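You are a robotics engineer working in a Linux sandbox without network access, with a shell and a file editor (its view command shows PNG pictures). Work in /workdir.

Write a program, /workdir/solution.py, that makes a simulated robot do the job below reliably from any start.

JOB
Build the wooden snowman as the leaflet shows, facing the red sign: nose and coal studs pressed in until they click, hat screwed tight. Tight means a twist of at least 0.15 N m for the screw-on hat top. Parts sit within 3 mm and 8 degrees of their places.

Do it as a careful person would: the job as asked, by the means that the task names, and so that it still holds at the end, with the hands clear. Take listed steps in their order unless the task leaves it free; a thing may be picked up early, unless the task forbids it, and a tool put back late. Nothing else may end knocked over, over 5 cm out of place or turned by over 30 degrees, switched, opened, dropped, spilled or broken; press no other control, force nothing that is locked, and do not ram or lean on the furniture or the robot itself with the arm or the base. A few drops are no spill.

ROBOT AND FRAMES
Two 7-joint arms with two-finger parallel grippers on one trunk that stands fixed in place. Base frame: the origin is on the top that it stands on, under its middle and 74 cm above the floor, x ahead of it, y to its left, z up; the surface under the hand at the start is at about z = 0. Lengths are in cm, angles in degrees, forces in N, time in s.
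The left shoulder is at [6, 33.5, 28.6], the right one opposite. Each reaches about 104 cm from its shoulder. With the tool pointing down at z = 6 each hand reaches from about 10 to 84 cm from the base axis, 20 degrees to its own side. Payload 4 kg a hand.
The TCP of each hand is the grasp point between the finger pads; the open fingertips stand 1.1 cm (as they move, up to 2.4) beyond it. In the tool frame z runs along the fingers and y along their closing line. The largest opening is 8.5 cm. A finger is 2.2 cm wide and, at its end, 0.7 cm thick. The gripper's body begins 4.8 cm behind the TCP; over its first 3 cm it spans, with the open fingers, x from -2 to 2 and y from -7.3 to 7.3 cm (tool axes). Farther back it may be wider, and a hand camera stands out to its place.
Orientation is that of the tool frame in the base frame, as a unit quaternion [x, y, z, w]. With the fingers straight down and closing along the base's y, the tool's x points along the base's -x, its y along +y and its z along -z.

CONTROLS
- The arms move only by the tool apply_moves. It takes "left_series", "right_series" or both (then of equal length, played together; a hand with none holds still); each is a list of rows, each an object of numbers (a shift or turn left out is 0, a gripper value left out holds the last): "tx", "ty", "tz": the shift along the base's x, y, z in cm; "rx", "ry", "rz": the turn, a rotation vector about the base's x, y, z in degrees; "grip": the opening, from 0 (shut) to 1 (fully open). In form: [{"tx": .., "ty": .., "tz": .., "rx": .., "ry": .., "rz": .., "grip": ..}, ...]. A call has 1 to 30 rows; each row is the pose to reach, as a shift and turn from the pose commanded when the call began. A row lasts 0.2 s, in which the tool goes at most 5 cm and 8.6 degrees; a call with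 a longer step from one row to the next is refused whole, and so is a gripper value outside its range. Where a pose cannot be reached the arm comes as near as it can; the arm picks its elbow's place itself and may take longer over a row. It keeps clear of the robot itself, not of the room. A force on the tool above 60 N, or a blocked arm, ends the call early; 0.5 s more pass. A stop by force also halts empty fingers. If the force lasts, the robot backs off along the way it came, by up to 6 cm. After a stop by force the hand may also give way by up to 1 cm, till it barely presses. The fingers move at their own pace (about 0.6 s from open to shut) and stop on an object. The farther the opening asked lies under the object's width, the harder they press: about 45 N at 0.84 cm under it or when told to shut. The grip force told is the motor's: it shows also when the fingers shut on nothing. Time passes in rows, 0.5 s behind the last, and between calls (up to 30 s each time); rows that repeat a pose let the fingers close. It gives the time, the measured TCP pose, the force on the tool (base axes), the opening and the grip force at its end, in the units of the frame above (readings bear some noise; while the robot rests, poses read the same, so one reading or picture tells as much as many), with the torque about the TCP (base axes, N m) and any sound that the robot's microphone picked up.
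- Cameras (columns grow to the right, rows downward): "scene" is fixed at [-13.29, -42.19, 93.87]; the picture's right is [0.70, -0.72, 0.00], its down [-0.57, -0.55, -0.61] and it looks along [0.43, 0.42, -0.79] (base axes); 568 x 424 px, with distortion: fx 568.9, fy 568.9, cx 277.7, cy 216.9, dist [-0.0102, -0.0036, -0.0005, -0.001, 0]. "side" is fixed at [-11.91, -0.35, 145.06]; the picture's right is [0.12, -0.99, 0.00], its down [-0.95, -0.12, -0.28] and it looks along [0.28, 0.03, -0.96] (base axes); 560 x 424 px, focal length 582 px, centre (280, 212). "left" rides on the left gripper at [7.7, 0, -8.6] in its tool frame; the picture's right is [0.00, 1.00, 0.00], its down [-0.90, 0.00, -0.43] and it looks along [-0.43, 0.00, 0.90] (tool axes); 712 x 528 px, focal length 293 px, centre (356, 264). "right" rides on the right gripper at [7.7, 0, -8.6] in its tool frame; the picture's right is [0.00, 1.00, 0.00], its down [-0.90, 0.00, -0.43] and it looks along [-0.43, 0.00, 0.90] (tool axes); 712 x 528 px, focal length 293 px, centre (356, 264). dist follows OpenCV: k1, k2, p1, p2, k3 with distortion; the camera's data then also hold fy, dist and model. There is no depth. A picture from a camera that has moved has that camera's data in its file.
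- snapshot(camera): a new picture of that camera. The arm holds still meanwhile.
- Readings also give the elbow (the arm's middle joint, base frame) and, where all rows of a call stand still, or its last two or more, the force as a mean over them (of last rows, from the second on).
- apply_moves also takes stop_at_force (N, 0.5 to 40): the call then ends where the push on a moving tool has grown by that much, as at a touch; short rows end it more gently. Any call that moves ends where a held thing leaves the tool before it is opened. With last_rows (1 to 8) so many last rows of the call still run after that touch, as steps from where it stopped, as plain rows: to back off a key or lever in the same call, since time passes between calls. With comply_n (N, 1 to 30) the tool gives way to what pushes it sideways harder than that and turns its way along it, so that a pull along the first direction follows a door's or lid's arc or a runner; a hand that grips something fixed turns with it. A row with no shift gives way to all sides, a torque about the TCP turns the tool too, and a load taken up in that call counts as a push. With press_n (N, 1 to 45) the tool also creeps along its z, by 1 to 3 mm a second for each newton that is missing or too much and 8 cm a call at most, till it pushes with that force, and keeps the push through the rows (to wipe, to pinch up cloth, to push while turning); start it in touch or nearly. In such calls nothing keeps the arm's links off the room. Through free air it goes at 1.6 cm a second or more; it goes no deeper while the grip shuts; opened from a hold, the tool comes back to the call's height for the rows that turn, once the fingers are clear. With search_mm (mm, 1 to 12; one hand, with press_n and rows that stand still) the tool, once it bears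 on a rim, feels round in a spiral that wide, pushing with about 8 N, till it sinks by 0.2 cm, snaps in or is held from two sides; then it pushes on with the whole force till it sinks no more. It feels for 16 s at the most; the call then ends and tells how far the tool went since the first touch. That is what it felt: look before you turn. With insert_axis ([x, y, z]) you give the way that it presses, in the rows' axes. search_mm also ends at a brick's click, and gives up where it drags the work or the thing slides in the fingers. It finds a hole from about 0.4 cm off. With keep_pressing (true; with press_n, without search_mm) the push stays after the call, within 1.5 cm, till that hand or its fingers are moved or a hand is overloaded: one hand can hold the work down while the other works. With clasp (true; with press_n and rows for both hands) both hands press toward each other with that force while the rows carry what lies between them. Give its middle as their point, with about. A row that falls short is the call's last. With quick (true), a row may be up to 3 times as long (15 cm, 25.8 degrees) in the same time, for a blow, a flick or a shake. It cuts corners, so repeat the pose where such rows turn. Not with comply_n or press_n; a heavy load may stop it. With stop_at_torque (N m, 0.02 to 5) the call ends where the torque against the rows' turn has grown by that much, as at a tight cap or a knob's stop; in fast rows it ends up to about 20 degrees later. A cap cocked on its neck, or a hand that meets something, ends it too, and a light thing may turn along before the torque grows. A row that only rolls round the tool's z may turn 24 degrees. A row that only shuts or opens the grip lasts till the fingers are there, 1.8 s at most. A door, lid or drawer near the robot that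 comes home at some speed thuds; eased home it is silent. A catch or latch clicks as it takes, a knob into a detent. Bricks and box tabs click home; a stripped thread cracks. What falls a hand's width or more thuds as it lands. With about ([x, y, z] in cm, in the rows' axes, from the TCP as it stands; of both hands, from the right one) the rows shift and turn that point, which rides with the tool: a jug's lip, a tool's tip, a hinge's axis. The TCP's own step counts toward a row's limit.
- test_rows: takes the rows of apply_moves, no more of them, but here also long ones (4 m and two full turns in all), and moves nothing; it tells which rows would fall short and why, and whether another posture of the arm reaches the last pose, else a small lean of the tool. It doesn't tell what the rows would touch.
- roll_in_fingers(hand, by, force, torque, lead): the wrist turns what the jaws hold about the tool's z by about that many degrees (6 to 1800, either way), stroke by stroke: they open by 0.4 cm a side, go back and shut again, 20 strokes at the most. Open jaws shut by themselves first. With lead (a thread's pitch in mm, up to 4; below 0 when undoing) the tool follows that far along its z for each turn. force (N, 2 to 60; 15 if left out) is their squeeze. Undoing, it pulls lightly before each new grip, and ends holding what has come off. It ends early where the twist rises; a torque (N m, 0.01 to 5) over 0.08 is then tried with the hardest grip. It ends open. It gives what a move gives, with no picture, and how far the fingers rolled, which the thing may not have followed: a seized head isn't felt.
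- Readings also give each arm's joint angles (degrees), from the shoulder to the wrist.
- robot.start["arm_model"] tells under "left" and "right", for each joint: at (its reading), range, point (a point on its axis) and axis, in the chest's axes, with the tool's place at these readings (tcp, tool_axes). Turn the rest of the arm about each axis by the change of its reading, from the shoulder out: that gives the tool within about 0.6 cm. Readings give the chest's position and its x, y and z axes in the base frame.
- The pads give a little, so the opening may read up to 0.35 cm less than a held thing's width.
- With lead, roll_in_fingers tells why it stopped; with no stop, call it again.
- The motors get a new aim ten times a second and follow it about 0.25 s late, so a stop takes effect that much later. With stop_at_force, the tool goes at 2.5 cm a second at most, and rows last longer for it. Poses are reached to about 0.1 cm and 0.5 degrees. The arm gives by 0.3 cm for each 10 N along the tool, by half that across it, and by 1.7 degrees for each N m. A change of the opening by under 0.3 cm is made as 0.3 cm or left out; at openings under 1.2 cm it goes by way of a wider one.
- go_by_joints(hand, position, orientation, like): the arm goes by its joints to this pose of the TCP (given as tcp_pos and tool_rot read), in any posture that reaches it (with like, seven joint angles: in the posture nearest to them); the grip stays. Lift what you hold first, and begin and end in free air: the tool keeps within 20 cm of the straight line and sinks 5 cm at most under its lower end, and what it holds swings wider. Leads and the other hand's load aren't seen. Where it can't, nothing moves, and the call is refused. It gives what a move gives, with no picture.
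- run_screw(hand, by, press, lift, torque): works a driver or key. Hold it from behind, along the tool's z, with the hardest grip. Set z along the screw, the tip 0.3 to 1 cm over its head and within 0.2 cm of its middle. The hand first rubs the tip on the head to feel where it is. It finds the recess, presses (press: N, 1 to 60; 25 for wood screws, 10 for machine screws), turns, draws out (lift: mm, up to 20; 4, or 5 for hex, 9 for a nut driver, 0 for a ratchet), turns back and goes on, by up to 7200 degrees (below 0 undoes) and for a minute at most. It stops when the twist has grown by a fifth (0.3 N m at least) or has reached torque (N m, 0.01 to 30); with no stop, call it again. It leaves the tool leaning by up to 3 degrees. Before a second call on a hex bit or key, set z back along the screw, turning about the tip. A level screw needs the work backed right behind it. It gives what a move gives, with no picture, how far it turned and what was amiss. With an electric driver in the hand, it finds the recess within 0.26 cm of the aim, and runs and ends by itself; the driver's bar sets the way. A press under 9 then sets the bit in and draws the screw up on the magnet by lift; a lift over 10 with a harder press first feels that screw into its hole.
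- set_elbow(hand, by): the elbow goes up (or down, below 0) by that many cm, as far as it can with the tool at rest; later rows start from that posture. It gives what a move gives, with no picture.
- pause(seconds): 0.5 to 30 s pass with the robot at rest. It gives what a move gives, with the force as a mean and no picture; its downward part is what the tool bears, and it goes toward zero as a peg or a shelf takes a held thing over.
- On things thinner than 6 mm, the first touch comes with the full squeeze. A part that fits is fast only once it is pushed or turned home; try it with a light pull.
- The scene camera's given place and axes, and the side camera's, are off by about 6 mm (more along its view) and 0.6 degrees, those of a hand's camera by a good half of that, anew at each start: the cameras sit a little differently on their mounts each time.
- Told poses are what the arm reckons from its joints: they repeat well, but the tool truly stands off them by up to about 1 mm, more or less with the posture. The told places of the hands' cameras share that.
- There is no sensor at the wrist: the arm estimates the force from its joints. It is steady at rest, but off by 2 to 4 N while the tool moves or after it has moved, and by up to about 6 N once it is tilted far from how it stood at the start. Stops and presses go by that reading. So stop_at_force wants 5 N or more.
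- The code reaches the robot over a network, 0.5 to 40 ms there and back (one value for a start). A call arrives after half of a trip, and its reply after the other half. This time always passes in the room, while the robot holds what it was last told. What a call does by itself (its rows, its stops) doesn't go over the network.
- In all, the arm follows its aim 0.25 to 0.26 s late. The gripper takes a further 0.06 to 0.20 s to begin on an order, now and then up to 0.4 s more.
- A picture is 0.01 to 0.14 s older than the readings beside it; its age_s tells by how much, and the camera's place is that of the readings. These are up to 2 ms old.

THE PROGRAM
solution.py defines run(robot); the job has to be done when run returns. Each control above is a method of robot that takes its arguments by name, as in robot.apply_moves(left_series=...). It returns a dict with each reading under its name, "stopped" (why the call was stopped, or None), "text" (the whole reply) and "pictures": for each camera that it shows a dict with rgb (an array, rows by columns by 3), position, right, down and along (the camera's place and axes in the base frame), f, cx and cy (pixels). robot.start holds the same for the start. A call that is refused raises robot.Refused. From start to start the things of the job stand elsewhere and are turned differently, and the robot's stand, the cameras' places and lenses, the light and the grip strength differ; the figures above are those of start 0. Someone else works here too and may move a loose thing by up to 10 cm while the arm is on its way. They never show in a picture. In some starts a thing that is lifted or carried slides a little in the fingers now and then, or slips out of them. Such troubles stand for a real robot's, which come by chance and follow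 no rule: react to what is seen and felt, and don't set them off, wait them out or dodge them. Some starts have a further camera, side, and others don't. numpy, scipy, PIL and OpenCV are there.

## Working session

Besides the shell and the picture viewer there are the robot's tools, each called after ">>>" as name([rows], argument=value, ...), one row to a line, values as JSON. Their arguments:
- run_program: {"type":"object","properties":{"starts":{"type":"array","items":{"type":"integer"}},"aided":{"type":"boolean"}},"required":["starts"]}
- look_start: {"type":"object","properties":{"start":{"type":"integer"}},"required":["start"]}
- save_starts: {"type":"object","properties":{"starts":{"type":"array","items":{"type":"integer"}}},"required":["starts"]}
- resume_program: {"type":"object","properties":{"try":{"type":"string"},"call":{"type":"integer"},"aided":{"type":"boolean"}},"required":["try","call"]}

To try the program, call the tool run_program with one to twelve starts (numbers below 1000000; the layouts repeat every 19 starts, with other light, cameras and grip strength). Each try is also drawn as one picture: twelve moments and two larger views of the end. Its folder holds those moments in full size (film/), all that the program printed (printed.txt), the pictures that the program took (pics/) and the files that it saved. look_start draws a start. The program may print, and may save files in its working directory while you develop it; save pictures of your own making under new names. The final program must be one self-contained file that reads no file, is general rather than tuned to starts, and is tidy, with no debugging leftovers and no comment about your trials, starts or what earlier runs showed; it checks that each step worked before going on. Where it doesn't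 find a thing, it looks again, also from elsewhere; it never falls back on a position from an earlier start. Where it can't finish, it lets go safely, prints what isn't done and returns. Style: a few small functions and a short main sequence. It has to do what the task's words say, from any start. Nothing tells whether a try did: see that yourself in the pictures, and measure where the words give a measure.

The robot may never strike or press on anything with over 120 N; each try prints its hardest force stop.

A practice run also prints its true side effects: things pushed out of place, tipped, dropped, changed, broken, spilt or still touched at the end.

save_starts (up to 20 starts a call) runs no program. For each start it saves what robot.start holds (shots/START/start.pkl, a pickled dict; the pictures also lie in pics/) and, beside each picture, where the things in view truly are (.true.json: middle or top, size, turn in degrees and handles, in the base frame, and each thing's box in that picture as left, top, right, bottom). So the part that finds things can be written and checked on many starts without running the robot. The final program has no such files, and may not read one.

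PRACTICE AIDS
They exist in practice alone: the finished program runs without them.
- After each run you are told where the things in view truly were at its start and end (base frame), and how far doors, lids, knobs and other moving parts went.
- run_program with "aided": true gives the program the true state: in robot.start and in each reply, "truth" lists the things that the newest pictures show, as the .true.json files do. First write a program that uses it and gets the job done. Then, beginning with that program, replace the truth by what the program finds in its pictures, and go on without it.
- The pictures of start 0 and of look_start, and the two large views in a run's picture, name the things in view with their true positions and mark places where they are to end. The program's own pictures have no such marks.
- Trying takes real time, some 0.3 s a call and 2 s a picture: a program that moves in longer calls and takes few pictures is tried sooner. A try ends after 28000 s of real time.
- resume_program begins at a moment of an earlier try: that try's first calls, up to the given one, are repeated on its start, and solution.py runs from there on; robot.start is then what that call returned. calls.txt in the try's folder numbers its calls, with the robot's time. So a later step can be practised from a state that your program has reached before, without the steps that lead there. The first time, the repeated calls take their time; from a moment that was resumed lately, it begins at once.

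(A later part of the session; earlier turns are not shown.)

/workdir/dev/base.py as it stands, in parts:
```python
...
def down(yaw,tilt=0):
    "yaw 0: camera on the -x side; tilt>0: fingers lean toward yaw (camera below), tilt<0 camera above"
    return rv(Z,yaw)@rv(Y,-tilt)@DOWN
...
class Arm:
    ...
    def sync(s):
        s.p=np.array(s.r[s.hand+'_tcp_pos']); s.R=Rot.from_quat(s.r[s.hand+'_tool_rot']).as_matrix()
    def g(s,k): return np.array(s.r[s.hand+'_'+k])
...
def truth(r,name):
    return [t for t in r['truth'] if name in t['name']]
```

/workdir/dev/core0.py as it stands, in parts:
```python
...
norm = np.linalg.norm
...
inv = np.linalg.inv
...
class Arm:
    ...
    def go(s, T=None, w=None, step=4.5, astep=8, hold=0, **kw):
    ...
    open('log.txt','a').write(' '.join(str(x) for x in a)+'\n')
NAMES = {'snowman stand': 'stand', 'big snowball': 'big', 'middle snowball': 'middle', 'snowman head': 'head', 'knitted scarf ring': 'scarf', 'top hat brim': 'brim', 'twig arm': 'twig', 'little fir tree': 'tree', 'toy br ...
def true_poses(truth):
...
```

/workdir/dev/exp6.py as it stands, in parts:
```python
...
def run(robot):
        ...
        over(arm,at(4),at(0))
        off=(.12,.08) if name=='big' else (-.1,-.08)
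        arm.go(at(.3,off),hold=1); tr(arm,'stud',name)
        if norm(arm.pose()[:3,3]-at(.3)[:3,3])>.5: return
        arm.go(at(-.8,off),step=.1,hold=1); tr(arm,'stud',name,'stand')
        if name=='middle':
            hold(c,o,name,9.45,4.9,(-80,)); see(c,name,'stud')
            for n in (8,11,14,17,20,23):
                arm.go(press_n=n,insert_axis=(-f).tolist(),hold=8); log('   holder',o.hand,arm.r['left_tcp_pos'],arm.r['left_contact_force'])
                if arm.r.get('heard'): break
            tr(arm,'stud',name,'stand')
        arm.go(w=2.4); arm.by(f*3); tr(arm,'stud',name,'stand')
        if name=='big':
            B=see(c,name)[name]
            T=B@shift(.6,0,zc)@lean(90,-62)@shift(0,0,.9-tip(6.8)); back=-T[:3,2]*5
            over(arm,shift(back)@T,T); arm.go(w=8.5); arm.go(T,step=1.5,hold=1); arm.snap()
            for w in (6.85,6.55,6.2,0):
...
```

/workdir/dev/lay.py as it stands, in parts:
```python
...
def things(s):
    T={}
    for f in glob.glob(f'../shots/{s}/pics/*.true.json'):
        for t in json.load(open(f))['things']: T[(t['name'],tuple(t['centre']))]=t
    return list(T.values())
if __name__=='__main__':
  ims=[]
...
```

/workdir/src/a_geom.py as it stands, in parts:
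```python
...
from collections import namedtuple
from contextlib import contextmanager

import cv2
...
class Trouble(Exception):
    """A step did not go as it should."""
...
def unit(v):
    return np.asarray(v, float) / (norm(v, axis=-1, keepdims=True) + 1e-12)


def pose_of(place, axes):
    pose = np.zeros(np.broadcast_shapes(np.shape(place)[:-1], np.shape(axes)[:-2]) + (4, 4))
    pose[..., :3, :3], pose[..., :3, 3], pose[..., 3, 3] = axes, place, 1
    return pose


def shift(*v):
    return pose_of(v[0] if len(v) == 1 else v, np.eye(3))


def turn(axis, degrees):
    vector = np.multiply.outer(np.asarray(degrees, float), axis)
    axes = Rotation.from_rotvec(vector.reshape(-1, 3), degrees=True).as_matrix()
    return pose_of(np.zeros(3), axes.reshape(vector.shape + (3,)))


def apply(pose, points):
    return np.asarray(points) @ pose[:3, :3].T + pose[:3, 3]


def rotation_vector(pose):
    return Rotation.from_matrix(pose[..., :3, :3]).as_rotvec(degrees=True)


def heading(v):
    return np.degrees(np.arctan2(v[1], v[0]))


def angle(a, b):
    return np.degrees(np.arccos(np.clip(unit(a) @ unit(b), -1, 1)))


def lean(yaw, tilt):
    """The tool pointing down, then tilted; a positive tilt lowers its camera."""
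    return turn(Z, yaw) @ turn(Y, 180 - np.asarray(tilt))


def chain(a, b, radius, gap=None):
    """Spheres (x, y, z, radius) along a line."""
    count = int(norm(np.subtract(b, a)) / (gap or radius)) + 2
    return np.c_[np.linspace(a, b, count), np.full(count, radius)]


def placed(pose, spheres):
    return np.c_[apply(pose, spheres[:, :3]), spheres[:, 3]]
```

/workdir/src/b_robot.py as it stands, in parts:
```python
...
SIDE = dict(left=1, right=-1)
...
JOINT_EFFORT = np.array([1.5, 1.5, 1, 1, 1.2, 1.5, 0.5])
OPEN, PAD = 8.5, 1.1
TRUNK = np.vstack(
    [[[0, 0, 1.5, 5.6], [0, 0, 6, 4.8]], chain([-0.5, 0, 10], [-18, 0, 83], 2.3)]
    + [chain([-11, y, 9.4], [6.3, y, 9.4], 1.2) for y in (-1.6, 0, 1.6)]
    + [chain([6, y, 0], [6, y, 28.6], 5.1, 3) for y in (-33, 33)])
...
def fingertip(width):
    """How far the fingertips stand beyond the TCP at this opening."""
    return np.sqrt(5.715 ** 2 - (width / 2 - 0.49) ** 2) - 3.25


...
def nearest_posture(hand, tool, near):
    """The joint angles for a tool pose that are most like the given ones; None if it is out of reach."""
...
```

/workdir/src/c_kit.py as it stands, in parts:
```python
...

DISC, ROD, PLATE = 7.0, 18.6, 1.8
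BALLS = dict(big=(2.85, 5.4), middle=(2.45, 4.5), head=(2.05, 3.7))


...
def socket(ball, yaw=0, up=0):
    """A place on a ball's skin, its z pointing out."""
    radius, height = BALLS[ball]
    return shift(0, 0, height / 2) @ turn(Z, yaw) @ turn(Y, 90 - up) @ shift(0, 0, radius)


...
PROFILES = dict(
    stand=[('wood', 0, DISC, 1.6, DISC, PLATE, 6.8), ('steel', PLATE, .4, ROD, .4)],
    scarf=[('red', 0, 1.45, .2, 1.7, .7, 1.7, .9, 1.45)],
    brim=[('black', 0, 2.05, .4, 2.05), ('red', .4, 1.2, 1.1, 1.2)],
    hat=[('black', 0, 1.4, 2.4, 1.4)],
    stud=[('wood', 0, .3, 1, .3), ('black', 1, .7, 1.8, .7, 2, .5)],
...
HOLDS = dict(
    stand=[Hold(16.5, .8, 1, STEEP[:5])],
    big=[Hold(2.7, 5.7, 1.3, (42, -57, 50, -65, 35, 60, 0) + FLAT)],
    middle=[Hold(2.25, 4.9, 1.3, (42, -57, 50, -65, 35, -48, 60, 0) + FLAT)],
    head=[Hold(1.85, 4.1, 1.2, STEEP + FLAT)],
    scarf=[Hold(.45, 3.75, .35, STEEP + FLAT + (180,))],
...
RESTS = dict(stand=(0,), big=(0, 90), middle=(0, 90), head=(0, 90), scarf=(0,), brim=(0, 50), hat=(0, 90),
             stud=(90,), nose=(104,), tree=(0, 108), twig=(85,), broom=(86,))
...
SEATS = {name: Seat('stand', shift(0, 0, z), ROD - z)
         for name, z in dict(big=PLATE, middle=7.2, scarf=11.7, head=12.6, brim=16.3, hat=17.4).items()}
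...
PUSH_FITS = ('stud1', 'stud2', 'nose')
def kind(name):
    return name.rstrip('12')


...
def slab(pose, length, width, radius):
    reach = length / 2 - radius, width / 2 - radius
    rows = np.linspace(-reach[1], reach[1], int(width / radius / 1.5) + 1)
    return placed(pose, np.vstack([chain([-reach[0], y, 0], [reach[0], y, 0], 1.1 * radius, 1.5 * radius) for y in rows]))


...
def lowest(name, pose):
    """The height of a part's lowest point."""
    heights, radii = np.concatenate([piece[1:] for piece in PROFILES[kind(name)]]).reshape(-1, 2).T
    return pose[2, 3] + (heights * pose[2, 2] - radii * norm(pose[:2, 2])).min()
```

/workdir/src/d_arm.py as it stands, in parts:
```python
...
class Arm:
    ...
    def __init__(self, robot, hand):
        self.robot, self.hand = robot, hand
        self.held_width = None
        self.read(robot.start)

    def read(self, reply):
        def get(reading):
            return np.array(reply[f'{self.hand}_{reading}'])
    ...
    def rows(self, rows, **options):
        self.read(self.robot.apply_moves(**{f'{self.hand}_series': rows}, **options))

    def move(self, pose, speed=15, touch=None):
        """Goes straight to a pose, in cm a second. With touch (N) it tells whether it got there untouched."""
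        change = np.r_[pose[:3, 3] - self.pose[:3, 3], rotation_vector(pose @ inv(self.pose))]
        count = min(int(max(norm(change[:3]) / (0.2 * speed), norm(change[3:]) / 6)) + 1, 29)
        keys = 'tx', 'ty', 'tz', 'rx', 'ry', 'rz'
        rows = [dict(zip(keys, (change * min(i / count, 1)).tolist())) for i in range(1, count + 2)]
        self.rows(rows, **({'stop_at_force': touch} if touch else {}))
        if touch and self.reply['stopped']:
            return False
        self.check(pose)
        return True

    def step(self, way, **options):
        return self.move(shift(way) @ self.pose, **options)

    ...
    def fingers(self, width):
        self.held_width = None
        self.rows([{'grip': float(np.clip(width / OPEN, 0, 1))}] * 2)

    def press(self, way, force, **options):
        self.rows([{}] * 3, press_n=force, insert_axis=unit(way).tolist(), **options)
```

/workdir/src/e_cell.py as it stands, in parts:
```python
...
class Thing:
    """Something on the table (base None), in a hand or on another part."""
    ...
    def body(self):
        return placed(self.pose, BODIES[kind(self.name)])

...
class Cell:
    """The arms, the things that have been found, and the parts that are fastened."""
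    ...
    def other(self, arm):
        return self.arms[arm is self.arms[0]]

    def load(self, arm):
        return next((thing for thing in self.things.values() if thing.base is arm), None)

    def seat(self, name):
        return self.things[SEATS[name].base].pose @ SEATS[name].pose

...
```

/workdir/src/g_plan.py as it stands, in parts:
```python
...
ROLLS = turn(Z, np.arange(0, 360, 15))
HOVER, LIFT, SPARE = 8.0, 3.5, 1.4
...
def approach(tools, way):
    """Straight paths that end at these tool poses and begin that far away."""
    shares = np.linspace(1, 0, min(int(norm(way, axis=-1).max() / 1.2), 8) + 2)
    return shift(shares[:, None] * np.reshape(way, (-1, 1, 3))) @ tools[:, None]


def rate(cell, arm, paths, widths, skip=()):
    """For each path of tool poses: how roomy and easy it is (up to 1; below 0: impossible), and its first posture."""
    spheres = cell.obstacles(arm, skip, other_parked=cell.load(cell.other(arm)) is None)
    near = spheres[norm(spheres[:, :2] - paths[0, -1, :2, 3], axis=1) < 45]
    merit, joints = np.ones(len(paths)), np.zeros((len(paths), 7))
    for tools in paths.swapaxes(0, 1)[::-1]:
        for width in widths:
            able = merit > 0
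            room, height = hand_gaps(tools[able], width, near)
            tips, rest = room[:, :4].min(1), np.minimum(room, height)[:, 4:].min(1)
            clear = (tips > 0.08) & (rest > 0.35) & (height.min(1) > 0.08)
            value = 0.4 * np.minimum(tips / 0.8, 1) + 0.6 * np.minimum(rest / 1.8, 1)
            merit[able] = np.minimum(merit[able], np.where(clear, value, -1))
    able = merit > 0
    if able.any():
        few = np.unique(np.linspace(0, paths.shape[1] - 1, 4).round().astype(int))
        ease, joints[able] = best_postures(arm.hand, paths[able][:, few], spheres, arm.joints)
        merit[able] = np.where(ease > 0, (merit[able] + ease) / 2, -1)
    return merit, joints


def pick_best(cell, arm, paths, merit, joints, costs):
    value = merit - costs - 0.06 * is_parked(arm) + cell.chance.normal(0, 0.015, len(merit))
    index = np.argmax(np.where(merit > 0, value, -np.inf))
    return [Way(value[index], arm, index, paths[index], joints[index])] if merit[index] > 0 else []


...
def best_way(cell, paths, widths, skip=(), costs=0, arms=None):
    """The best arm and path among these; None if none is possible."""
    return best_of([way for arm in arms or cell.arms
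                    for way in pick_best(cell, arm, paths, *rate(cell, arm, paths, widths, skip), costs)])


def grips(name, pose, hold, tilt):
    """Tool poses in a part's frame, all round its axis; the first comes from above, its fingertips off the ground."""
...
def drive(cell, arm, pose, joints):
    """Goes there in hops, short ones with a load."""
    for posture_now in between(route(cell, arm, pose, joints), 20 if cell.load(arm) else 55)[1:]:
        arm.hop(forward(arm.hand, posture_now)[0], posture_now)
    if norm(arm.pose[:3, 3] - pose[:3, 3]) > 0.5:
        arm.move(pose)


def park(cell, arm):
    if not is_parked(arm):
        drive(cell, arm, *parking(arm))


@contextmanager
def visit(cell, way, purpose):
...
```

```bash
cd /workdir/src; python - <<'E'
p='/workdir/src/g_plan.py'; s=open(p).read()
s=s[:s.index("@contextmanager")]
s+='''def reach(cell, way, width, purpose):
    """Brings an arm to the start of a way, the other one parked, and notes how it gets out again."""
    if way is None:
        raise Trouble(f'there is no way {purpose}')
    arm, empty = way.arm, cell.load(way.arm) is None
    if not cell.is_busy(cell.other(arm)):
        park(cell, cell.other(arm))
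    if empty:
        arm.fingers(min(width, arm.width))
    drive(cell, arm, way.path[0], way.joints)
    if empty:
        arm.fingers(width)
    arm.way_out = way.path[0], width
    return arm


def back_out(cell, arm):
    """Opens a hand that carries nothing, and withdraws the way that it came."""
    if arm.way_out is not None:
        (pose, width), arm.way_out = arm.way_out, None
        if cell.load(arm) is None:
            arm.fingers(width)
        arm.move(pose, speed=8)


def view(cell, point, direction, distance, arms=None):
    """Takes a picture of a point from about that direction."""
    tools = np.concatenate([ROLLS @ lean(0, tilt) for tilt in range(-75, 60, 15)])
    tools = shift(point) @ tools @ shift(-CAMERA - distance * SIGHT)
    off = np.degrees(np.arccos(np.clip(-tools[:, :3, :3] @ SIGHT @ unit(direction), -1, 1)))
    arms = arms or [arm for arm in cell.arms if not cell.is_busy(arm)]
    way = best_way(cell, approach(tools[off < 35], Z / 2), [4, OPEN], costs=off[off < 35] / 70, arms=arms)
    arm = reach(cell, way, way and way.arm.width, 'to look there')
    arm.way_out = None
    cell.eyes.look(arm)

'''
s=s.replace("other_parked=cell.load(cell.other(arm)) is None","other_parked=not cell.is_busy(cell.other(arm))").replace("0.06 * is_parked","0.1 * is_parked")
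open(p,'w').write(s)
p='/workdir/src/a_geom.py'; s=open(p).read()
s=s.replace("from contextlib import contextmanager\n",""); open(p,'w').write(s)
p='/workdir/src/b_robot.py'; s=open(p).read()
s=s.replace("OPEN, PAD = 8.5, 1.1\n","OPEN, PAD = 8.5, 1.1\nCAMERA, SIGHT = np.array([7.7, 0, -8.6]), unit([-0.2, 0, 1])\n"); open(p,'w').write(s)
p='/workdir/src/e_cell.py'; s=open(p).read()
s=s.replace("    def seat(self, name):","    def is_busy(self, arm):\n        return arm.way_out is not None or self.load(arm) is not None\n\n    def seat(self, name):"); open(p,'w').write(s)
p='/workdir/src/d_arm.py'; s=open(p).read()
s=s.replace("        self.held_width = None\n        self.read(robot.start)","        self.held_width = self.way_out = None\n        self.read(robot.start)")
s=s.replace("""        self.rows([{'grip': float(np.clip(width / OPEN, 0, 1))}] * 2)""","""        if abs(min(width, OPEN) - self.width) > 0.25:
            self.rows([{'grip': min(width / OPEN, 1)}] * 2)""")
s=s.rstrip()+'''

    def roll(self, degrees, torque):
        """Screws what lies between the fingers in, and tells whether the twist rose to that torque."""
        self.held_width = None
        self.read(self.robot.roll_in_fingers(hand=self.hand, by=degrees, force=15, torque=torque, lead=PITCH))
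        return 'torque asked' in (self.reply['stopped'] or '')

'''
open(p,'w').write(s)
p='/workdir/src/c_kit.py'; s=open(p).read()
s=s.replace("DISC, ROD, PLATE = 7.0, 18.6, 1.8\n","DISC, ROD, PLATE = 7.0, 18.6, 1.8\nPITCH, TIGHT = 1.4, 0.22\n"); open(p,'w').write(s)
E
cat > h_job.py <<'E'
# ---------------------------------------------------------------- handling the parts

def survey(cell):
    """Looks over the whole table from above, and finds what is missing."""
    for arm in sorted(cell.arms, key=is_parked):
        for x, y in ((38, 28), (14, 28), (24, 2)):
            point = np.array([x, y * SIDE[arm.hand], 0]) + cell.chance.normal(0, 1.5, 3)
            view(cell, point, [-0.25, 0, 1], 42, [arm])
    cell.eyes.find()


def search(cell, name):
    survey(cell)
    if name not in cell.things:
        raise Trouble(f'the {kind(name)} is not in sight')


def face(cell, name):
    """Looks at a ball from its front."""
    pose = cell.things[name].pose @ socket(name)
    view(cell, pose[:3, 3], pose[:3, 2] + 0.8 * Z, 19)


def take(cell, name, plan):
    way, grip, hold = plan
    arm = reach(cell, way, hold.width + SPARE, f'to the {kind(name)}')
    part = cell.things[name]
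    planned = part.pose @ grip
    cell.eyes.look(arm)
    tool = part.pose @ grip
    if norm(tool[:3, 3] - planned[:3, 3]) > 0.8 or norm(rotation_vector(tool @ inv(planned))) > 12:
        raise Trouble(f'the {kind(name)} does not lie as it did')
    arm.move(tool @ shift(0, 0, 1 - HOVER))
    if not arm.move(tool, touch=12):
        raise Trouble(f'something is in the way to the {kind(name)}')
    arm.move(tool)
    arm.fingers(0)
    if abs(arm.width - hold.width) > 0.4:
        cell.eyes.forget(name)
        raise Trouble(f'the fingers missed the {kind(name)}')
    arm.held_width, arm.way_out = arm.width, None
    local = inv(arm.pose) @ part.pose
    cell.eyes.put(name, arm, shift(0, -apply(local, hold.height * Z)[1], 0) @ local)
    arm.step(LIFT * Z, speed=5)


def widths_of(arm):
    return arm.width, min(arm.width + SPARE, OPEN)


def free_spots(cell, name):
    """Places on the table with room all round, the handiest first."""
    spots = np.array([(x, y, 0) for x in range(16, 42, 3) for y in range(-36, 40, 3)], float)
    others = [thing.body() for thing in cell.things.values() if thing.name != name]
    spheres = np.vstack([TRUNK, cell.clutter, placed(cell.site, np.array([[0, 0, 0, DISC + 4]]))] + others)
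    spheres = spheres[spheres[:, 2] < 12]
    room = (norm(spots[:, None, :2] - spheres[:, :2], axis=-1) - spheres[:, 3]).min(1)
    merit = np.minimum(room, 9) - 0.06 * norm(spots - cell.things[name].pose[:3, 3], axis=1)
    merit += cell.chance.normal(0, 0.3, len(spots)) - 0.1 * abs(spots[:, 0] - 30) - 0.03 * abs(spots[:, 1])
    return spots[np.argsort(-merit)]


def rests(cell, name):
    """Poses to put a part down in, the better ones first, and whether it may be rolled about its axis there."""
    if name == 'stand':
        yield cell.site @ shift(0.05 * Z), False
        return
    spots = free_spots(cell, name)
    for tilt in RESTS[kind(name)]:
        for attempt, drop in enumerate((0.05, 0.05, 0.05, 0.4, 0.4, 0.9, 0.9)):
            yaw = cell.chance.uniform(0, 360) if tilt else 180
            pose = shift(spots[3 * attempt]) @ turn(Z, yaw) @ turn(Y, tilt) @ shift(0, 0, -HOLDS[kind(name)][0].height)
            yield shift(0, 0, drop - lowest(name, pose)) @ pose, bool(tilt or attempt or name not in BALLS)


def put_down(cell, arm):
    part = cell.load(arm)
    for goal, any_roll in rests(cell, part.name):
        tools = goal @ (ROLLS if any_roll else ROLLS[:1]) @ inv(part.local)
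        way = best_way(cell, approach(tools, LIFT * Z), widths_of(arm), arms=[arm])
        if way:
            break
    reach(cell, way, widths_of(arm)[1], f'to put the {kind(part.name)} down')
    arm.move(way.path[-1], touch=7)
    pose = part.pose
    cell.eyes.put(part.name, None, shift(0, 0, -lowest(part.name, pose)) @ pose)
    back_out(cell, arm)
    view(cell, part.pose[:3, 3], Z - 0.4 * X, 32 if part.name == 'stand' else 22)


def set_aside(cell, name):
    """Moves a part to where it's out of the way or easier to take."""
    for goal, any_roll in rests(cell, name):
        plan = plan_transfer(cell, name, goal, LIFT * Z, any_roll)
        if plan:
            take(cell, name, plan)
            return put_down(cell, plan[0].arm)
    raise Trouble(f'the {kind(name)} cannot be gripped')


def in_the_way(cell, site):
    """The loose parts that lie where the stand and the hands need room."""
    return [name for name, thing in cell.things.items() if name in SEATS and thing.base is None
            and (norm(thing.body()[:, :2] - site[:2, 3], axis=1) < DISC + 2 + thing.body()[:, 2]).any()]


def choose_site(cell):
    """Where the stand is to be: facing the robot, with room for a hand on either side."""
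    stand, best = cell.things['stand'].pose, None
    fixed = np.vstack([cell.clutter] + [cell.things[name].body() for name in ('board', 'leaflet') if name in cell.things])
    for x in range(26, 37):
        for y in range(0, 17):
            site = shift(x, y, 0) @ turn(Z, 180)
            room = (norm(fixed[:, :2] - [x, y], axis=1) - fixed[:, 3]).min() - DISC
            merit = min(room, 5) - len(in_the_way(cell, site)) - 0.2 * abs(x - 32) - 0.1 * abs(y - 6)
            if best is None or merit > best[0]:
                best = merit, site
    return best[1]


def set_up(cell, name):
    blocking = in_the_way(cell, cell.site)
    set_aside(cell, blocking[0] if blocking else name)


def entry(name):
    """How far from its seat a part starts on its straight way in."""
    return SEATS[name].depth + 2.2


def stop_gap(name):
    """How far from its seat a part is let go."""
    return 0.25 if name in PUSH_FITS else 0.75 if name == 'hat' else 0.05


def fetch(cell, name):
    if name in BALLS:
        face(cell, name)
    seat = cell.seat(name)
    plan = plan_transfer(cell, name, seat @ shift(stop_gap(name) * Z), entry(name) * seat[:3, 2], name not in BALLS)
    if plan:
        take(cell, name, plan)
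    else:
        set_aside(cell, name)


def insert(cell, name):
    """Brings a held part before its rod or hole, lines it up by sight, slides it in and lets go."""
    part, seat = cell.things[name], SEATS[name]
    arm, rolls, end = part.base, ROLLS[:1] if name in BALLS else ROLLS, stop_gap(name)

    def tool(gap, roll):
        return cell.seat(name) @ shift(gap * Z) @ roll @ inv(part.local)

    axis = cell.seat(name)[:3, 2]
    way = best_way(cell, approach(tool(end, rolls), (entry(name) - end) * axis), widths_of(arm), arms=[arm])
    if way is None:
        return put_down(cell, arm)
    roll = rolls[way.index]
    reach(cell, way, widths_of(arm)[1], f'to the place of the {kind(name)}')
    for gap in (1.2, 0.4):
        cell.eyes.look(arm)
        arm.move(tool(seat.depth + gap, roll), speed=5)
    arm.move(tool(seat.depth + 0.3, roll))
    if not arm.move(tool(max(seat.depth - 1.2, end), roll), touch=8) and name != 'hat':
        arm.press(-axis, 8, search_mm=3)
    left = (part.pose[:3, 3] - cell.seat(name)[:3, 3]) @ axis - end
    if left > 0.3 and name != 'hat':
        arm.step(-left * axis, touch=10)
    cell.eyes.look(arm)
    local = inv(cell.things[seat.base].pose) @ part.pose
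    if norm(local[:3, 3] - seat.pose[:3, 3]) > end + 0.45:
        raise Trouble(f'the {kind(name)} did not go in')
    if name == 'hat':
        arm.roll(540, TIGHT)
    twist = heading((inv(seat.pose) @ local)[:, 0])
    cell.eyes.put(name, cell.things[seat.base], seat.pose @ shift(end * (end > 0.1) * Z) @ turn(Z, twist))
    back_out(cell, arm)
    face(cell, name) if name in BALLS else cell.eyes.look(arm)


def straighten(cell, name):
    """Turns a ball on the rod till it faces the sign."""
    ball, hold = cell.things[name], HOLDS[name][0]
    back = turn(Z, -heading(ball.local[:, 0]))
    around = np.concatenate([shift(hold.height * Z) @ ROLLS @ lean(0, tilt) for tilt in (0, 42, -57, -70, -85)])
    around = around @ shift(0, 0, 1 - fingertip(hold.width))
    before, after = ball.pose @ around, ball.pose @ back @ around
    paths = np.concatenate([approach(before, -5 * before[:, :3, 2]), approach(after, -5 * after[:, :3, 2])[:, ::-1]], 1)
    way = best_way(cell, paths, (hold.width, hold.width + SPARE), [name])
    arm = reach(cell, way, hold.width + SPARE, f'to turn the {name} ball')
    if not arm.move(before[way.index], touch=10):
        raise Trouble(f'something is in the way to the {name} ball')
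    arm.fingers(0)
    arm.move(after[way.index])
    arm.way_out = way.path[-1], hold.width + SPARE
    cell.eyes.put(name, ball.base, ball.local @ back)
    back_out(cell, arm)
    face(cell, name)


def click_in(cell, name):
    """Pinches a stud or the nose home against the back of its ball."""
    ball = cell.things[SEATS[name].base]
    radius, height = BALLS[ball.name]
    span = 2 * radius + PROFILES[kind(name)][-1][-2] - SEATS[name].depth
    tilts = np.arange(-50, -91, -8)
    around = np.array([shift(span / 2 + 0.1 - radius, 0, height / 2) @ lean(yaw, tilt) for yaw in (90, -90) for tilt in tilts])
    around = around @ shift(0, 0, 0.9 - fingertip(span))
    tools = ball.pose @ around
    way = best_way(cell, approach(tools, -6 * tools[:, :3, 2]), (span, OPEN), [ball.name, name])
    arm = reach(cell, way, OPEN, f'to press the {kind(name)} in')
    cell.eyes.look(arm)
    if not arm.move(ball.pose @ around[way.index], touch=10):
        raise Trouble(f'something is in the way to the {kind(name)}')
    for width in (span + 0.1, span - 0.3, 0):
        arm.fingers(width)
        if arm.reply.get('heard'):
            break
    home = arm.reply.get('heard') and arm.width < span + 0.2 or abs(arm.width - span) < 0.12
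    if home:
        cell.fastened.add(name)
        cell.eyes.put(name, ball, SEATS[name].pose)
    back_out(cell, arm)
    face(cell, ball.name)
    if not home:
        raise Trouble(f'the {kind(name)} did not click')


def hold_stand(cell, arm):
    """Presses the stand to the table with shut fingers."""
    tools = np.array([turn(Z, yaw) @ shift(5.4, 0, PLATE + 0.75) @ lean(180 + aside, tilt) @ shift(0, 0, -fingertip(0))
                      for yaw in range(30, 360, 30) for aside in (-30, 0, 30) for tilt in (-40, -55)])
    tools = cell.things['stand'].pose @ tools
    tools[:, 2, 3] += PAD * abs(tools[:, 2, 0]) - 0.35
    way = best_way(cell, approach(tools, -4 * tools[:, :3, 2]), [0], arms=[arm])
    reach(cell, way, 0, 'to hold the stand')
    arm.move(way.path[-1], touch=8)
    arm.press(-Z, 20, keep_pressing=True)


def screw_tight(cell, name):
    """One hand holds the stand while the other screws the hat down."""
    hat, hold = cell.things[name], HOLDS[name][0]
    around = grips(name, hat.pose, hold, 0)
    way = best_way(cell, approach(hat.pose @ around, 5 * Z), (hold.width, hold.width + SPARE), [name])
    arm = reach(cell, way, hold.width + SPARE, 'to the hat')
    hold_stand(cell, cell.other(arm))
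    cell.eyes.look(arm)
    if not arm.move(hat.pose @ around[way.index], touch=10):
        raise Trouble('something is in the way to the hat')
    tight = any(arm.roll(900, TIGHT) for _ in range(4))
    cell.eyes.put(name, hat.base, SEATS[name].pose)
    back_out(cell, arm)
    back_out(cell, cell.other(arm))
    cell.eyes.look(arm)
    if not tight or hat.local[2, 3] > SEATS[name].pose[2, 3] + 0.25:
        raise Trouble('the hat is not tight')
    cell.fastened.add(name)


# ---------------------------------------------------------------- the job

def need(cell, name):
    """The action that a part needs next; None if it is done."""
    part = cell.things.get(name)
    if part is None:
        return search
    if name == 'stand':
        off = inv(cell.site) @ part.pose
        built_on = any(thing.base is part for thing in cell.things.values())
        return None if built_on or norm(off[:3, 3]) < 1.5 and abs(heading(off[:, 0])) < 10 else set_up
    if part.base in cell.arms:
        return insert
    if part.base is not cell.things[SEATS[name].base]:
        return fetch
    if name in BALLS and abs(heading(part.local[:, 0])) > 3.5:
        return straighten
    if name in PUSH_FITS + ('hat',) and name not in cell.fastened:
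        return screw_tight if name == 'hat' else click_in
    return None


def next_step(cell):
    return next(((action, name) for name in ('stand', *SEATS) if (action := need(cell, name))), None)


def recover(cell, keep=None):
    """Gets the hands out of a tight place, and puts down what they hold, but for the part to keep."""
    for arm in cell.arms:
        if cell.load(arm) and arm.held_width is None:
            cell.eyes.forget(cell.load(arm).name)
        back_out(cell, arm)
        if cell.load(arm) and cell.load(arm).name != keep:
            put_down(cell, arm)


def run(robot):
    cell = Cell(robot)
    survey(cell)
    cell.site = choose_site(cell)
    troubles = 0
    while troubles < 6 and (step := next_step(cell)):
        action, name = step
        try:
            action(cell, name)
        except Trouble as trouble:
            print(f'{name}: {trouble}')
            troubles += 1
            recover(cell, name if name != 'stand' else None)
    for arm in cell.arms:
        park(cell, arm)
    print('done' if next_step(cell) is None else f'not done: {next_step(cell)[1]}')
E
cd ../dev; cat > log.py <<'E'

# ================================================================ DEV ONLY
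import pickle, time, os
np.set_printoptions(precision=2, suppress=True, linewidth=220)
NAMES = {'snowman stand': 'stand', 'big snowball': 'big', 'middle snowball': 'middle', 'snowman head': 'head', 'knitted scarf ring': 'scarf', 'top hat brim': 'brim', 'twig arm': 'twig', 'little fir tree': 'tree', 'toy broom': 'broom', 'screw-on hat top': 'hat', 'carrot nose': 'nose', 'coal stud': 'stud', 'peg board': 'board', 'snowman leaflet': 'leaflet'}
def true_poses(truth):
    P = []
    for t in truth:
        n = NAMES.get(t['name'])
        if not n: continue
        c = np.array(t['centre'], float); a = t['yaw']
        if n in ('stand', 'big', 'middle', 'head'): T = shift(c[0], c[1], t['foot_top_z'][0]) @ turn(Z, a - 90)
        elif n == 'stud': T = shift(c) @ turn(Z, a + 180) @ turn(Y, 180 - t['tilt']) @ shift(0, 0, -1)
        elif n == 'nose': T = shift(c) @ turn(Z, a) @ turn(Y, t['tilt']) @ shift(0, 0, -1.8)
        elif n == 'leaflet': T = shift(c[0], c[1], 0) @ turn(Z, a) @ shift(0, -9.65, 0)
        else: T = shift(c[0], c[1], t['foot_top_z'][0]) @ turn(Z, a)
        P.append((n, T, t))
    return P
LOGFILE = 'log.txt'
def log(*a):
    open(LOGFILE, 'a').write(' '.join(str(x) for x in a) + '\n')
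class Spy:
    def __init__(s, robot):
        s.robot, s.n, s.start, s.Refused, s.last = robot, 0, robot.start, robot.Refused, robot.start
    def __getattr__(s, name):
        def call(**kw):
            s.n += 1
            try: r = getattr(s.robot, name)(**kw)
            except s.Refused as e:
                log(f'[{s.n}] {name} REFUSED {e}'); raise
            s.last = r
            if name == 'snapshot':
                log(f'[{s.n}] snap', kw['camera']); return r
            h = kw.get('hand') or ('left' if 'left_series' in kw else 'right'); g = lambda k: np.array(r[h + '_' + k])
            opt = {k: v for k, v in kw.items() if k in ('stop_at_force', 'press_n', 'search_mm', 'by', 'stop_at_torque')}
            if 'like' in kw: opt = 'dq %d' % abs(g('joint angles') - kw['like']).max()
            ex = {k: v for k, v in r.items() if not k.startswith(('left_', 'right_', 'chest', 'left joints', 'right joints', 'stopped')) and k not in ('text', 'truth', 'pictures', 't')}
            log(f"[{s.n}] {r['t']:.0f}s", name[:5], h[0], g('tcp_pos'), 'F', g('contact_force'), 'Tz', g('torque')[2], 'w', g('gripper_width'), g('gripper_force'), g('joint angles').round().astype(int), opt or '', (r['stopped'] or '')[:60], ex or '', 'REACH' if 'out of reach' in r['text'] else '')
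            return r
        return call
def traced(f):
    def g(cell, *a, **k):
        t = time.process_time(); log('>>', f.__name__, *[x for x in a if isinstance(x, str)])
        try: return f(cell, *a, **k)
        except Trouble as e:
            log('!!', f.__name__, e); raise
    g.__name__ = f.__name__
    return g
for _n in 'survey search face take put_down set_aside set_up fetch insert straighten click_in hold_stand screw_tight recover'.split():
    if _n in globals(): globals()[_n] = traced(globals()[_n])
_plan_transfer = plan_transfer
def plan_transfer(cell, name, goal, way, any_roll):
    t = time.process_time(); p = _plan_transfer(cell, name, goal, way, any_roll)
    log('   plan', name, goal[:3, 3], None if p is None else (p[0].arm.hand, round(float(p[0].value), 2), 'h', p[2].height, 'tilt %.0f' % angle(-p[1][:3, 2], Z), 'cam', 'low' if p[1][2, 0] < 0 else 'high'), '%.1fs' % (time.process_time() - t))
    return p
_reach = reach
def reach(cell, way, width, purpose):
    if way: log('   way', purpose, way.arm.hand, round(float(way.value), 2), 'z', way.path[-1][:3, 2], 'x', way.path[-1][:3, 0])
    return _reach(cell, way, width, purpose)
_run = run
def run(robot):
    t = time.process_time()
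    try: _run(Spy(robot))
    finally: log('cpu', time.process_time() - t)
E
cat > aided_eyes.py <<'E'
MIDDLE = dict(stud=1, nose=1.8, twig=3.05, broom=4.4, tree=3.55, hat=1.2, brim=.55, scarf=.45, big=2.7, middle=2.25, head=1.85, stand=9.3)
class Eyes:
    def __init__(s, cell):
        s.cell = cell; s.truth = true_poses(cell.robot.start['truth']); s.k = 0
        cell.clutter = np.vstack([slab(shift(30, 0, 7), 60, 120, 12), chain([66, -40, 14], [66, 60, 14], 14, 8)])
    def put(s, name, base, local):
        t = s.cell.things.setdefault(name, Thing(name, base, local)); t.base, t.local = base, local
    def forget(s, name): s.cell.things.pop(name, None)
    def look(s, arm):
        r = s.cell.robot.snapshot(camera=arm.hand); P = true_poses(r['truth']); s.k += 1
        s.truth = [p for p in s.truth if not any(q[0] == p[0] and (q[0] not in ('stud', 'twig') or norm(q[1][:3, 3] - p[1][:3, 3]) < 2) for q in P)] + P
        before = {n: (getattr(t.base, 'hand', None) or getattr(t.base, 'name', None), t.pose) for n, t in s.cell.things.items()}
        moved = []
        for name, t in list(s.cell.things.items()):
            if kind(name) not in MIDDLE: continue
            C = [(norm(np.array(tr['centre']) - apply(t.pose, MIDDLE[n] * Z)), T, tr) for n, T, tr in P if n == kind(name)]
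            if not C: continue
            d, T, tr = min(C, key=lambda c: c[0])
            if d > 2 and kind(name) in ('stud', 'twig') and len(C) < 2 and (t.base is not None or any(kind(o) == kind(name) and o != name and norm(u.pose[:3, 3] - T[:3, 3]) < 6 and norm(apply(u.pose, MIDDLE[kind(o)] * Z) - tr['centre']) < 2 for o, u in s.cell.things.items())): continue
            if d > .13 or name in BALLS and abs((heading(T[:, 0]) - heading(t.pose[:, 0]) + 180) % 360 - 180) > 1.5 or t.base is arm: log('     truth', name, tr['centre'], tr['yaw'], tr['tilt'], 'model', apply(t.pose, MIDDLE[kind(name)] * Z), '%.0f' % heading(t.pose[:, 0]))
            if t.base is None:
                t.local = T if name in BALLS or kind(name) in ('stand', 'stud', 'nose') else shift(T[:3, 3] - t.local[:3, 3]) @ t.local
                if d > 2: moved.append(name)
            elif d > 2: s.forget(name); moved.append(name)
            elif name in BALLS and t.base is not arm: t.local = shift(t.local[:3, 3]) @ turn(Z, heading(T[:, 0]) - heading(t.base.pose[:, 0]))
            elif d > .12 and t.base is arm: t.local = inv(arm.pose) @ shift(np.array(tr['centre']) - apply(t.pose, MIDDLE[kind(name)] * Z)) @ t.pose
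            elif name == 'hat' and t.base is not arm: t.local = shift(0, 0, tr['foot_top_z'][0])
        pickle.dump(dict(pic={k: v for k, v in r['pictures'][arm.hand].items() if k != 'rgb'}, call=s.cell.robot.n, hand=arm.hand, tool=arm.pose, width=arm.width, other=(s.cell.other(arm).joints, s.cell.other(arm).width), joints=arm.joints, truth=r['truth'], before=before), open('look_%03d.pkl' % s.k, 'wb'))
        if moved: raise Trouble(f'moved {moved}')
    def find(s):
        s.cell.clutter = chain([72, -60, 20], [72, 70, 20], 6)
        for n, T, tr in s.truth[::-1]:
            if any(kind(m) == n and norm(t.pose[:3, 3] - T[:3, 3]) < 2 for m, t in s.cell.things.items()): continue
            for m in ([n + '1', n + '2'] if n in ('stud', 'twig') else [n]):
                if m not in s.cell.things: s.put(m, None, T); break

E
cat > dry.py <<'E'
import sys, json, glob, numpy as np, os
sys.path.insert(0, '/workdir/dev')
src = ''.join(open(f).read() + '\n' for f in sorted(glob.glob('/workdir/src/[a-eg-z]_*.py'))) + open('/workdir/dev/aided_eyes.py').read() + open('/workdir/dev/log.py').read()
open('/tmp/dry_src.py', 'w').write(src)
exec(compile(src, '/tmp/dry_src.py', 'exec'))
def layout(s):
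    T = {}
    for f in glob.glob(f'/workdir/shots/{s}/pics/*.true.json'):
        for t in json.load(open(f))['things']: T[(t['name'], tuple(t['centre']))] = t
    L = list(T.values()); names = [t['name'] for t in L]
    tw = [np.array(t['centre'][:2]) for t in L if t['name'] == 'twig arm']; br = [t for t in L if t['name'] == 'toy broom']
    if 'peg board' not in names:
        a = br[0]['yaw']; c = np.array(br[0]['centre'][:2]) - (turn(Z, a)[:2, :2] @ [8, 2.8])
        L.append(dict(name='peg board', centre=[*c, .9], yaw=a, tilt=0, foot_top_z=[0, 1.8]))
    if 'snowman leaflet' not in names: L.append(dict(name='snowman leaflet', centre=[57, 12, 13.3], yaw=-90, tilt=0, foot_top_z=[0, 26.5]))
    for n, k in (('coal stud', 2), ('carrot nose', 1), ('screw-on hat top', 1), ('little fir tree', 1), ('top hat brim', 1)):
        for i in range(k - names.count(n)): L.append(dict(name=n, centre=[22 + 8 * i + (len(n) % 3) * 0, -30 - len(n) % 7, .65 if n[0] == 'c' else 1], yaw=30, tilt={'coal stud': 90, 'carrot nose': 104}.get(n, 0), foot_top_z=[0, 1]))
    return L
class Fake:
    class Refused(Exception): pass
    def __init__(s, lay):
        import pickle
        st = pickle.load(open(f'/workdir/shots/{lay}/start.pkl', 'rb')); s.t = 0
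        s.T = {h: pose_of(np.array(st[h + '_tcp_pos']), Rotation.from_quat(st[h + '_tool_rot']).as_matrix()) for h in SIDE}
        s.q = {h: np.array(st[h + '_joint angles']) for h in SIDE}; s.w = {h: 8.5 for h in SIDE}
        s.truth = layout(lay); s.start = s.reply(); s.cell = None
    def reply(s, **kw):
        r = dict(t=s.t, stopped=None, text='', truth=s.truth)
        for h in SIDE:
            r.update({h + '_tcp_pos': s.T[h][:3, 3].tolist(), h + '_tool_rot': Rotation.from_matrix(s.T[h][:3, :3]).as_quat(), h + '_joint angles': s.q[h], h + '_gripper_width': s.w[h], h + '_gripper_force': 0, h + '_contact_force': [0, 0, 0], h + '_torque': [0, 0, 0]})
        r.update(kw); return r
    def apply_moves(s, left_series=None, right_series=None, **kw):
        h = 'left' if left_series else 'right'; rows = left_series or right_series; r = rows[-1]; ex = {}
        d = np.array([r.get(k, 0) for k in ('tx', 'ty', 'tz')]); w = [r.get(k, 0) for k in ('rx', 'ry', 'rz')]
        s.t += .5 + max(.2 * len(rows), norm(d) / 2.5 if 'stop_at_force' in kw else 0)
        s.T[h] = pose_of(s.T[h][:3, 3] + d, Rotation.from_rotvec(w, degrees=True).as_matrix() @ s.T[h][:3, :3])
        q = nearest_posture(h, s.T[h], s.q[h])
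        if q is None: log('UNREACHABLE')
        else: s.q[h] = q
        if 'grip' in r:
            s.w[h] = r['grip'] * 8.5; f = sys._getframe(); 
            while f and f.f_code.co_name not in ('take', 'click_in', 'straighten', 'reach', 'back_out'): f = f.f_back
            if f and 'hold' in f.f_locals and r['grip'] == 0: s.w[h] = f.f_locals['hold'].width
            if f and f.f_code.co_name == 'click_in': s.w[h] = f.f_locals['span']; ex = dict(heard='snap')
        return s.reply(**ex)
    def go_by_joints(s, hand, position, orientation, like):
        s.t += .9 + abs(s.q[hand] - like).max() / 50
        s.T[hand] = pose_of(np.array(position), Rotation.from_quat(orientation).as_matrix()); s.q[hand] = np.array(like); return s.reply()
    def roll_in_fingers(s, hand, **kw): s.t += 60; s.w[hand] = 4.2; return s.reply(stopped='torque asked')
def dry_look(s, arm): s.cell.robot.robot.t += .2; s.k += 1; log('snap', s.k)
Eyes.look = dry_look
if __name__ == '__main__':
    for lay in map(int, sys.argv[1:]):
        LOGFILE = f'/tmp/dry_{lay}.txt'; open(LOGFILE, 'w'); t0 = time.time()
        f = Fake(lay); print('== layout', lay)
        try: run(f)
        except Trouble as e: print('FATAL', e)
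        L = open(LOGFILE).read()
        print('   sim %.0f cpu %.0f' % (f.t, time.time() - t0), 'aside', [l.split()[-1] for l in L.split('\n') if l.startswith('>> set_aside')], 'unreach', L.count('UNREACH'), 'pics', L.count('snap '))
E
python dry.py 0; grep -v "^\[" /tmp/dry_0.txt | head -150
```

```text
== layout 0
hat: there is no way to hold the stand
hat: there is no way to hold the stand
hat: there is no way to hold the stand
hat: there is no way to hold the stand
hat: there is no way to hold the stand
hat: there is no way to hold the stand
not done: hat
   sim 523 cpu 11 aside ['hat', 'tree', 'big', 'stand'] unreach 0 pics 47
>> survey
   way to look there left 0.75 z [ 0.  0. -1.] x [-0.97 -0.26 -0.  ]
snap 1
   way to look there left 0.62 z [ 0.48  0.13 -0.87] x [0.84 0.22 0.5 ]
snap 2
   way to look there left 0.73 z [ 0.48 -0.13 -0.87] x [ 0.84 -0.22  0.5 ]
snap 3
   way to look there right 0.61 z [ 0.  0. -1.] x [-1.  0. -0.]
snap 4
   way to look there right 0.68 z [ 0.5  -0.   -0.87] x [ 0.87 -0.    0.5 ]
snap 5
   way to look there right 0.71 z [ 0. -0. -1.] x [-0.97  0.26 -0.  ]
snap 6
>> set_up stand
>> set_aside hat
   plan hat [19.   21.    0.05] ('right', 0.98, 'h', 1.6, 'tilt 0', 'cam', 'low') 0.2s
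>> take hat
   way to the hat right 0.98 z [-0. -0. -1.] x [ 0.96  0.29 -0.  ]
snap 7
>> put_down
   way to put the hat down right 0.85 z [-0.  0. -1.] x [ 1. -0. -0.]
   way to look there right 0.83 z [ 0.  0. -1.] x [-1.  0. -0.]
snap 8
>> set_up stand
>> set_aside tree
   plan tree [ 22.   -30.     0.05] ('left', 0.8, 'h', 2.2, 'tilt 20', 'cam', 'high') 1.1s
>> take tree
   way to the tree left 0.8 z [ 0.12  0.32 -0.94] x [0.34 0.88 0.34]
snap 9
>> put_down
   way to put the tree down left 0.98 z [-0.24 -0.24 -0.94] x [-0.66 -0.66  0.34]
   way to look there left 0.85 z [ 0.  0. -1.] x [-0.97 -0.26 -0.  ]
snap 10
>> set_up stand
>> set_aside big
   plan big [19.   39.    0.05] ('left', 0.96, 'h', 2.7, 'tilt 42', 'cam', 'low') 0.5s
>> take big
   way to the big left 0.96 z [-0.4  -0.53 -0.74] x [ 0.45  0.59 -0.67]
snap 11
>> put_down
   way to put the big down left 0.96 z [-0.33 -0.58 -0.74] x [ 0.37  0.64 -0.67]
   way to look there left 0.79 z [ 0.  0. -1.] x [-0.97 -0.26 -0.  ]
snap 12
>> set_up stand
>> set_aside stand
   plan stand [32.    6.    0.05] ('left', 0.98, 'h', 16.5, 'tilt 0', 'cam', 'low') 0.2s
>> take stand
   way to the stand left 0.98 z [ 0. -0. -1.] x [-1.    0.05 -0.  ]
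snap 13
>> put_down
   way to put the stand down left 1.0 z [-0.  0. -1.] x [ 0.97 -0.26 -0.  ]
   way to look there left 0.92 z [ 0.26  0.   -0.97] x [-0.97  0.   -0.26]
snap 14
>> fetch big
>> face big
   way to look there left 0.38 z [ 0.61 -0.61 -0.5 ] x [ 0.35 -0.35  0.87]
snap 15
   plan big [32.    6.    1.85] ('left', 0.89, 'h', 2.7, 'tilt 42', 'cam', 'low') 0.4s
>> take big
   way to the big left 0.89 z [-0.35 -0.57 -0.74] x [ 0.39  0.63 -0.67]
snap 16
>> insert big
   way to the place of the big left 0.91 z [-0.35 -0.57 -0.74] x [ 0.39  0.63 -0.67]
snap 17
snap 18
snap 19
>> face big
   way to look there left 0.76 z [ 0.5   0.   -0.87] x [-0.87  0.   -0.5 ]
snap 20
>> fetch middle
>> face middle
   way to look there left 0.73 z [ 0.43 -0.75 -0.5 ] x [ 0.25 -0.43  0.87]
snap 21
   plan middle [32.    6.    7.25] ('left', 0.88, 'h', 2.25, 'tilt 42', 'cam', 'low') 0.4s
>> take middle
   way to the middle left 0.88 z [-0.65 -0.15 -0.74] x [ 0.72  0.17 -0.67]
snap 22
>> insert middle
   way to the place of the middle left 0.98 z [-0.33 -0.58 -0.74] x [ 0.37  0.64 -0.67]
snap 23
snap 24
snap 25
>> face middle
   way to look there left 0.87 z [ 0.71  0.   -0.71] x [-0.71  0.   -0.71]
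snap 26
>> fetch scarf
   plan scarf [32.    6.   11.75] ('left', 0.79, 'h', 0.45, 'tilt 35', 'cam', 'high') 1.1s
>> take scarf
   way to the scarf left 0.79 z [-0.54  0.2  -0.82] x [-0.77  0.28  0.57]
snap 27
>> insert scarf
   way to the place of the scarf left 0.91 z [-0.55 -0.15 -0.82] x [-0.79 -0.21  0.57]
snap 28
snap 29
snap 30
snap 31
>> fetch head
>> face head
   way to look there left 0.88 z [ 0.5   0.5  -0.71] x [-0.5  -0.5  -0.71]
snap 32
   plan head [32.    6.   12.65] ('left', 0.96, 'h', 1.85, 'tilt 0', 'cam', 'low') 0.3s
>> take head
   way to the head left 0.96 z [ 0.  0. -1.] x [-0.87 -0.48 -0.  ]
snap 33
>> insert head
   way to the place of the head left 0.96 z [ 0. -0. -1.] x [-0.97  0.26 -0.  ]
snap 34
snap 35
snap 36
>> face head
   way to look there left 0.86 z [ 0.71  0.   -0.71] x [-0.71  0.   -0.71]
snap 37
>> fetch brim
   plan brim [32.    6.   16.35] ('right', 0.84, 'h', 0.8, 'tilt 0', 'cam', 'low') 0.5s
>> take brim
   way to the brim right 0.84 z [-0. -0. -1.] x [ 0.98  0.19 -0.  ]
snap 38
>> insert brim
   way to the place of the brim right 0.97 z [-0. -0. -1.] x [ 0.97  0.26 -0.  ]
snap 39
snap 40
snap 41
snap 42
>> fetch hat
   plan hat [32.    6.   18.15] ('right', 0.94, 'h', 1.2, 'tilt 20', 'cam', 'high') 0.5s
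>> take hat
   way to the hat right 0.94 z [-0.29  0.17 -0.94] x [-0.81  0.48  0.34]
snap 43
>> insert hat
   way to the place of the hat right 1.0 z [-0.33 -0.08 -0.94] x [-0.91 -0.23  0.34]
snap 44
snap 45
snap 46
snap 47
>> screw_tight hat
   way to the hat right 0.98 z [-0. -0. -1.] x [ 0.58  0.81 -0.  ]
>> hold_stand
!! hold_stand there is no way to hold the stand
!! screw_tight there is no way to hold the stand
>> recover hat
>> screw_tight hat
   way to the hat right 1.02 z [ 0. -0. -1.] x [-0.17  0.99 -0.  ]
>> hold_stand
!! hold_stand there is no way to hold the stand
!! screw_tight there is no way to hold the stand
>> recover hat
>> screw_tight hat
   way to the hat right 1.01 z [-0. -0. -1.] x [ 0.58  0.81 -0.  ]
>> hold_stand
!! hold_stand there is no way to hold the stand
```

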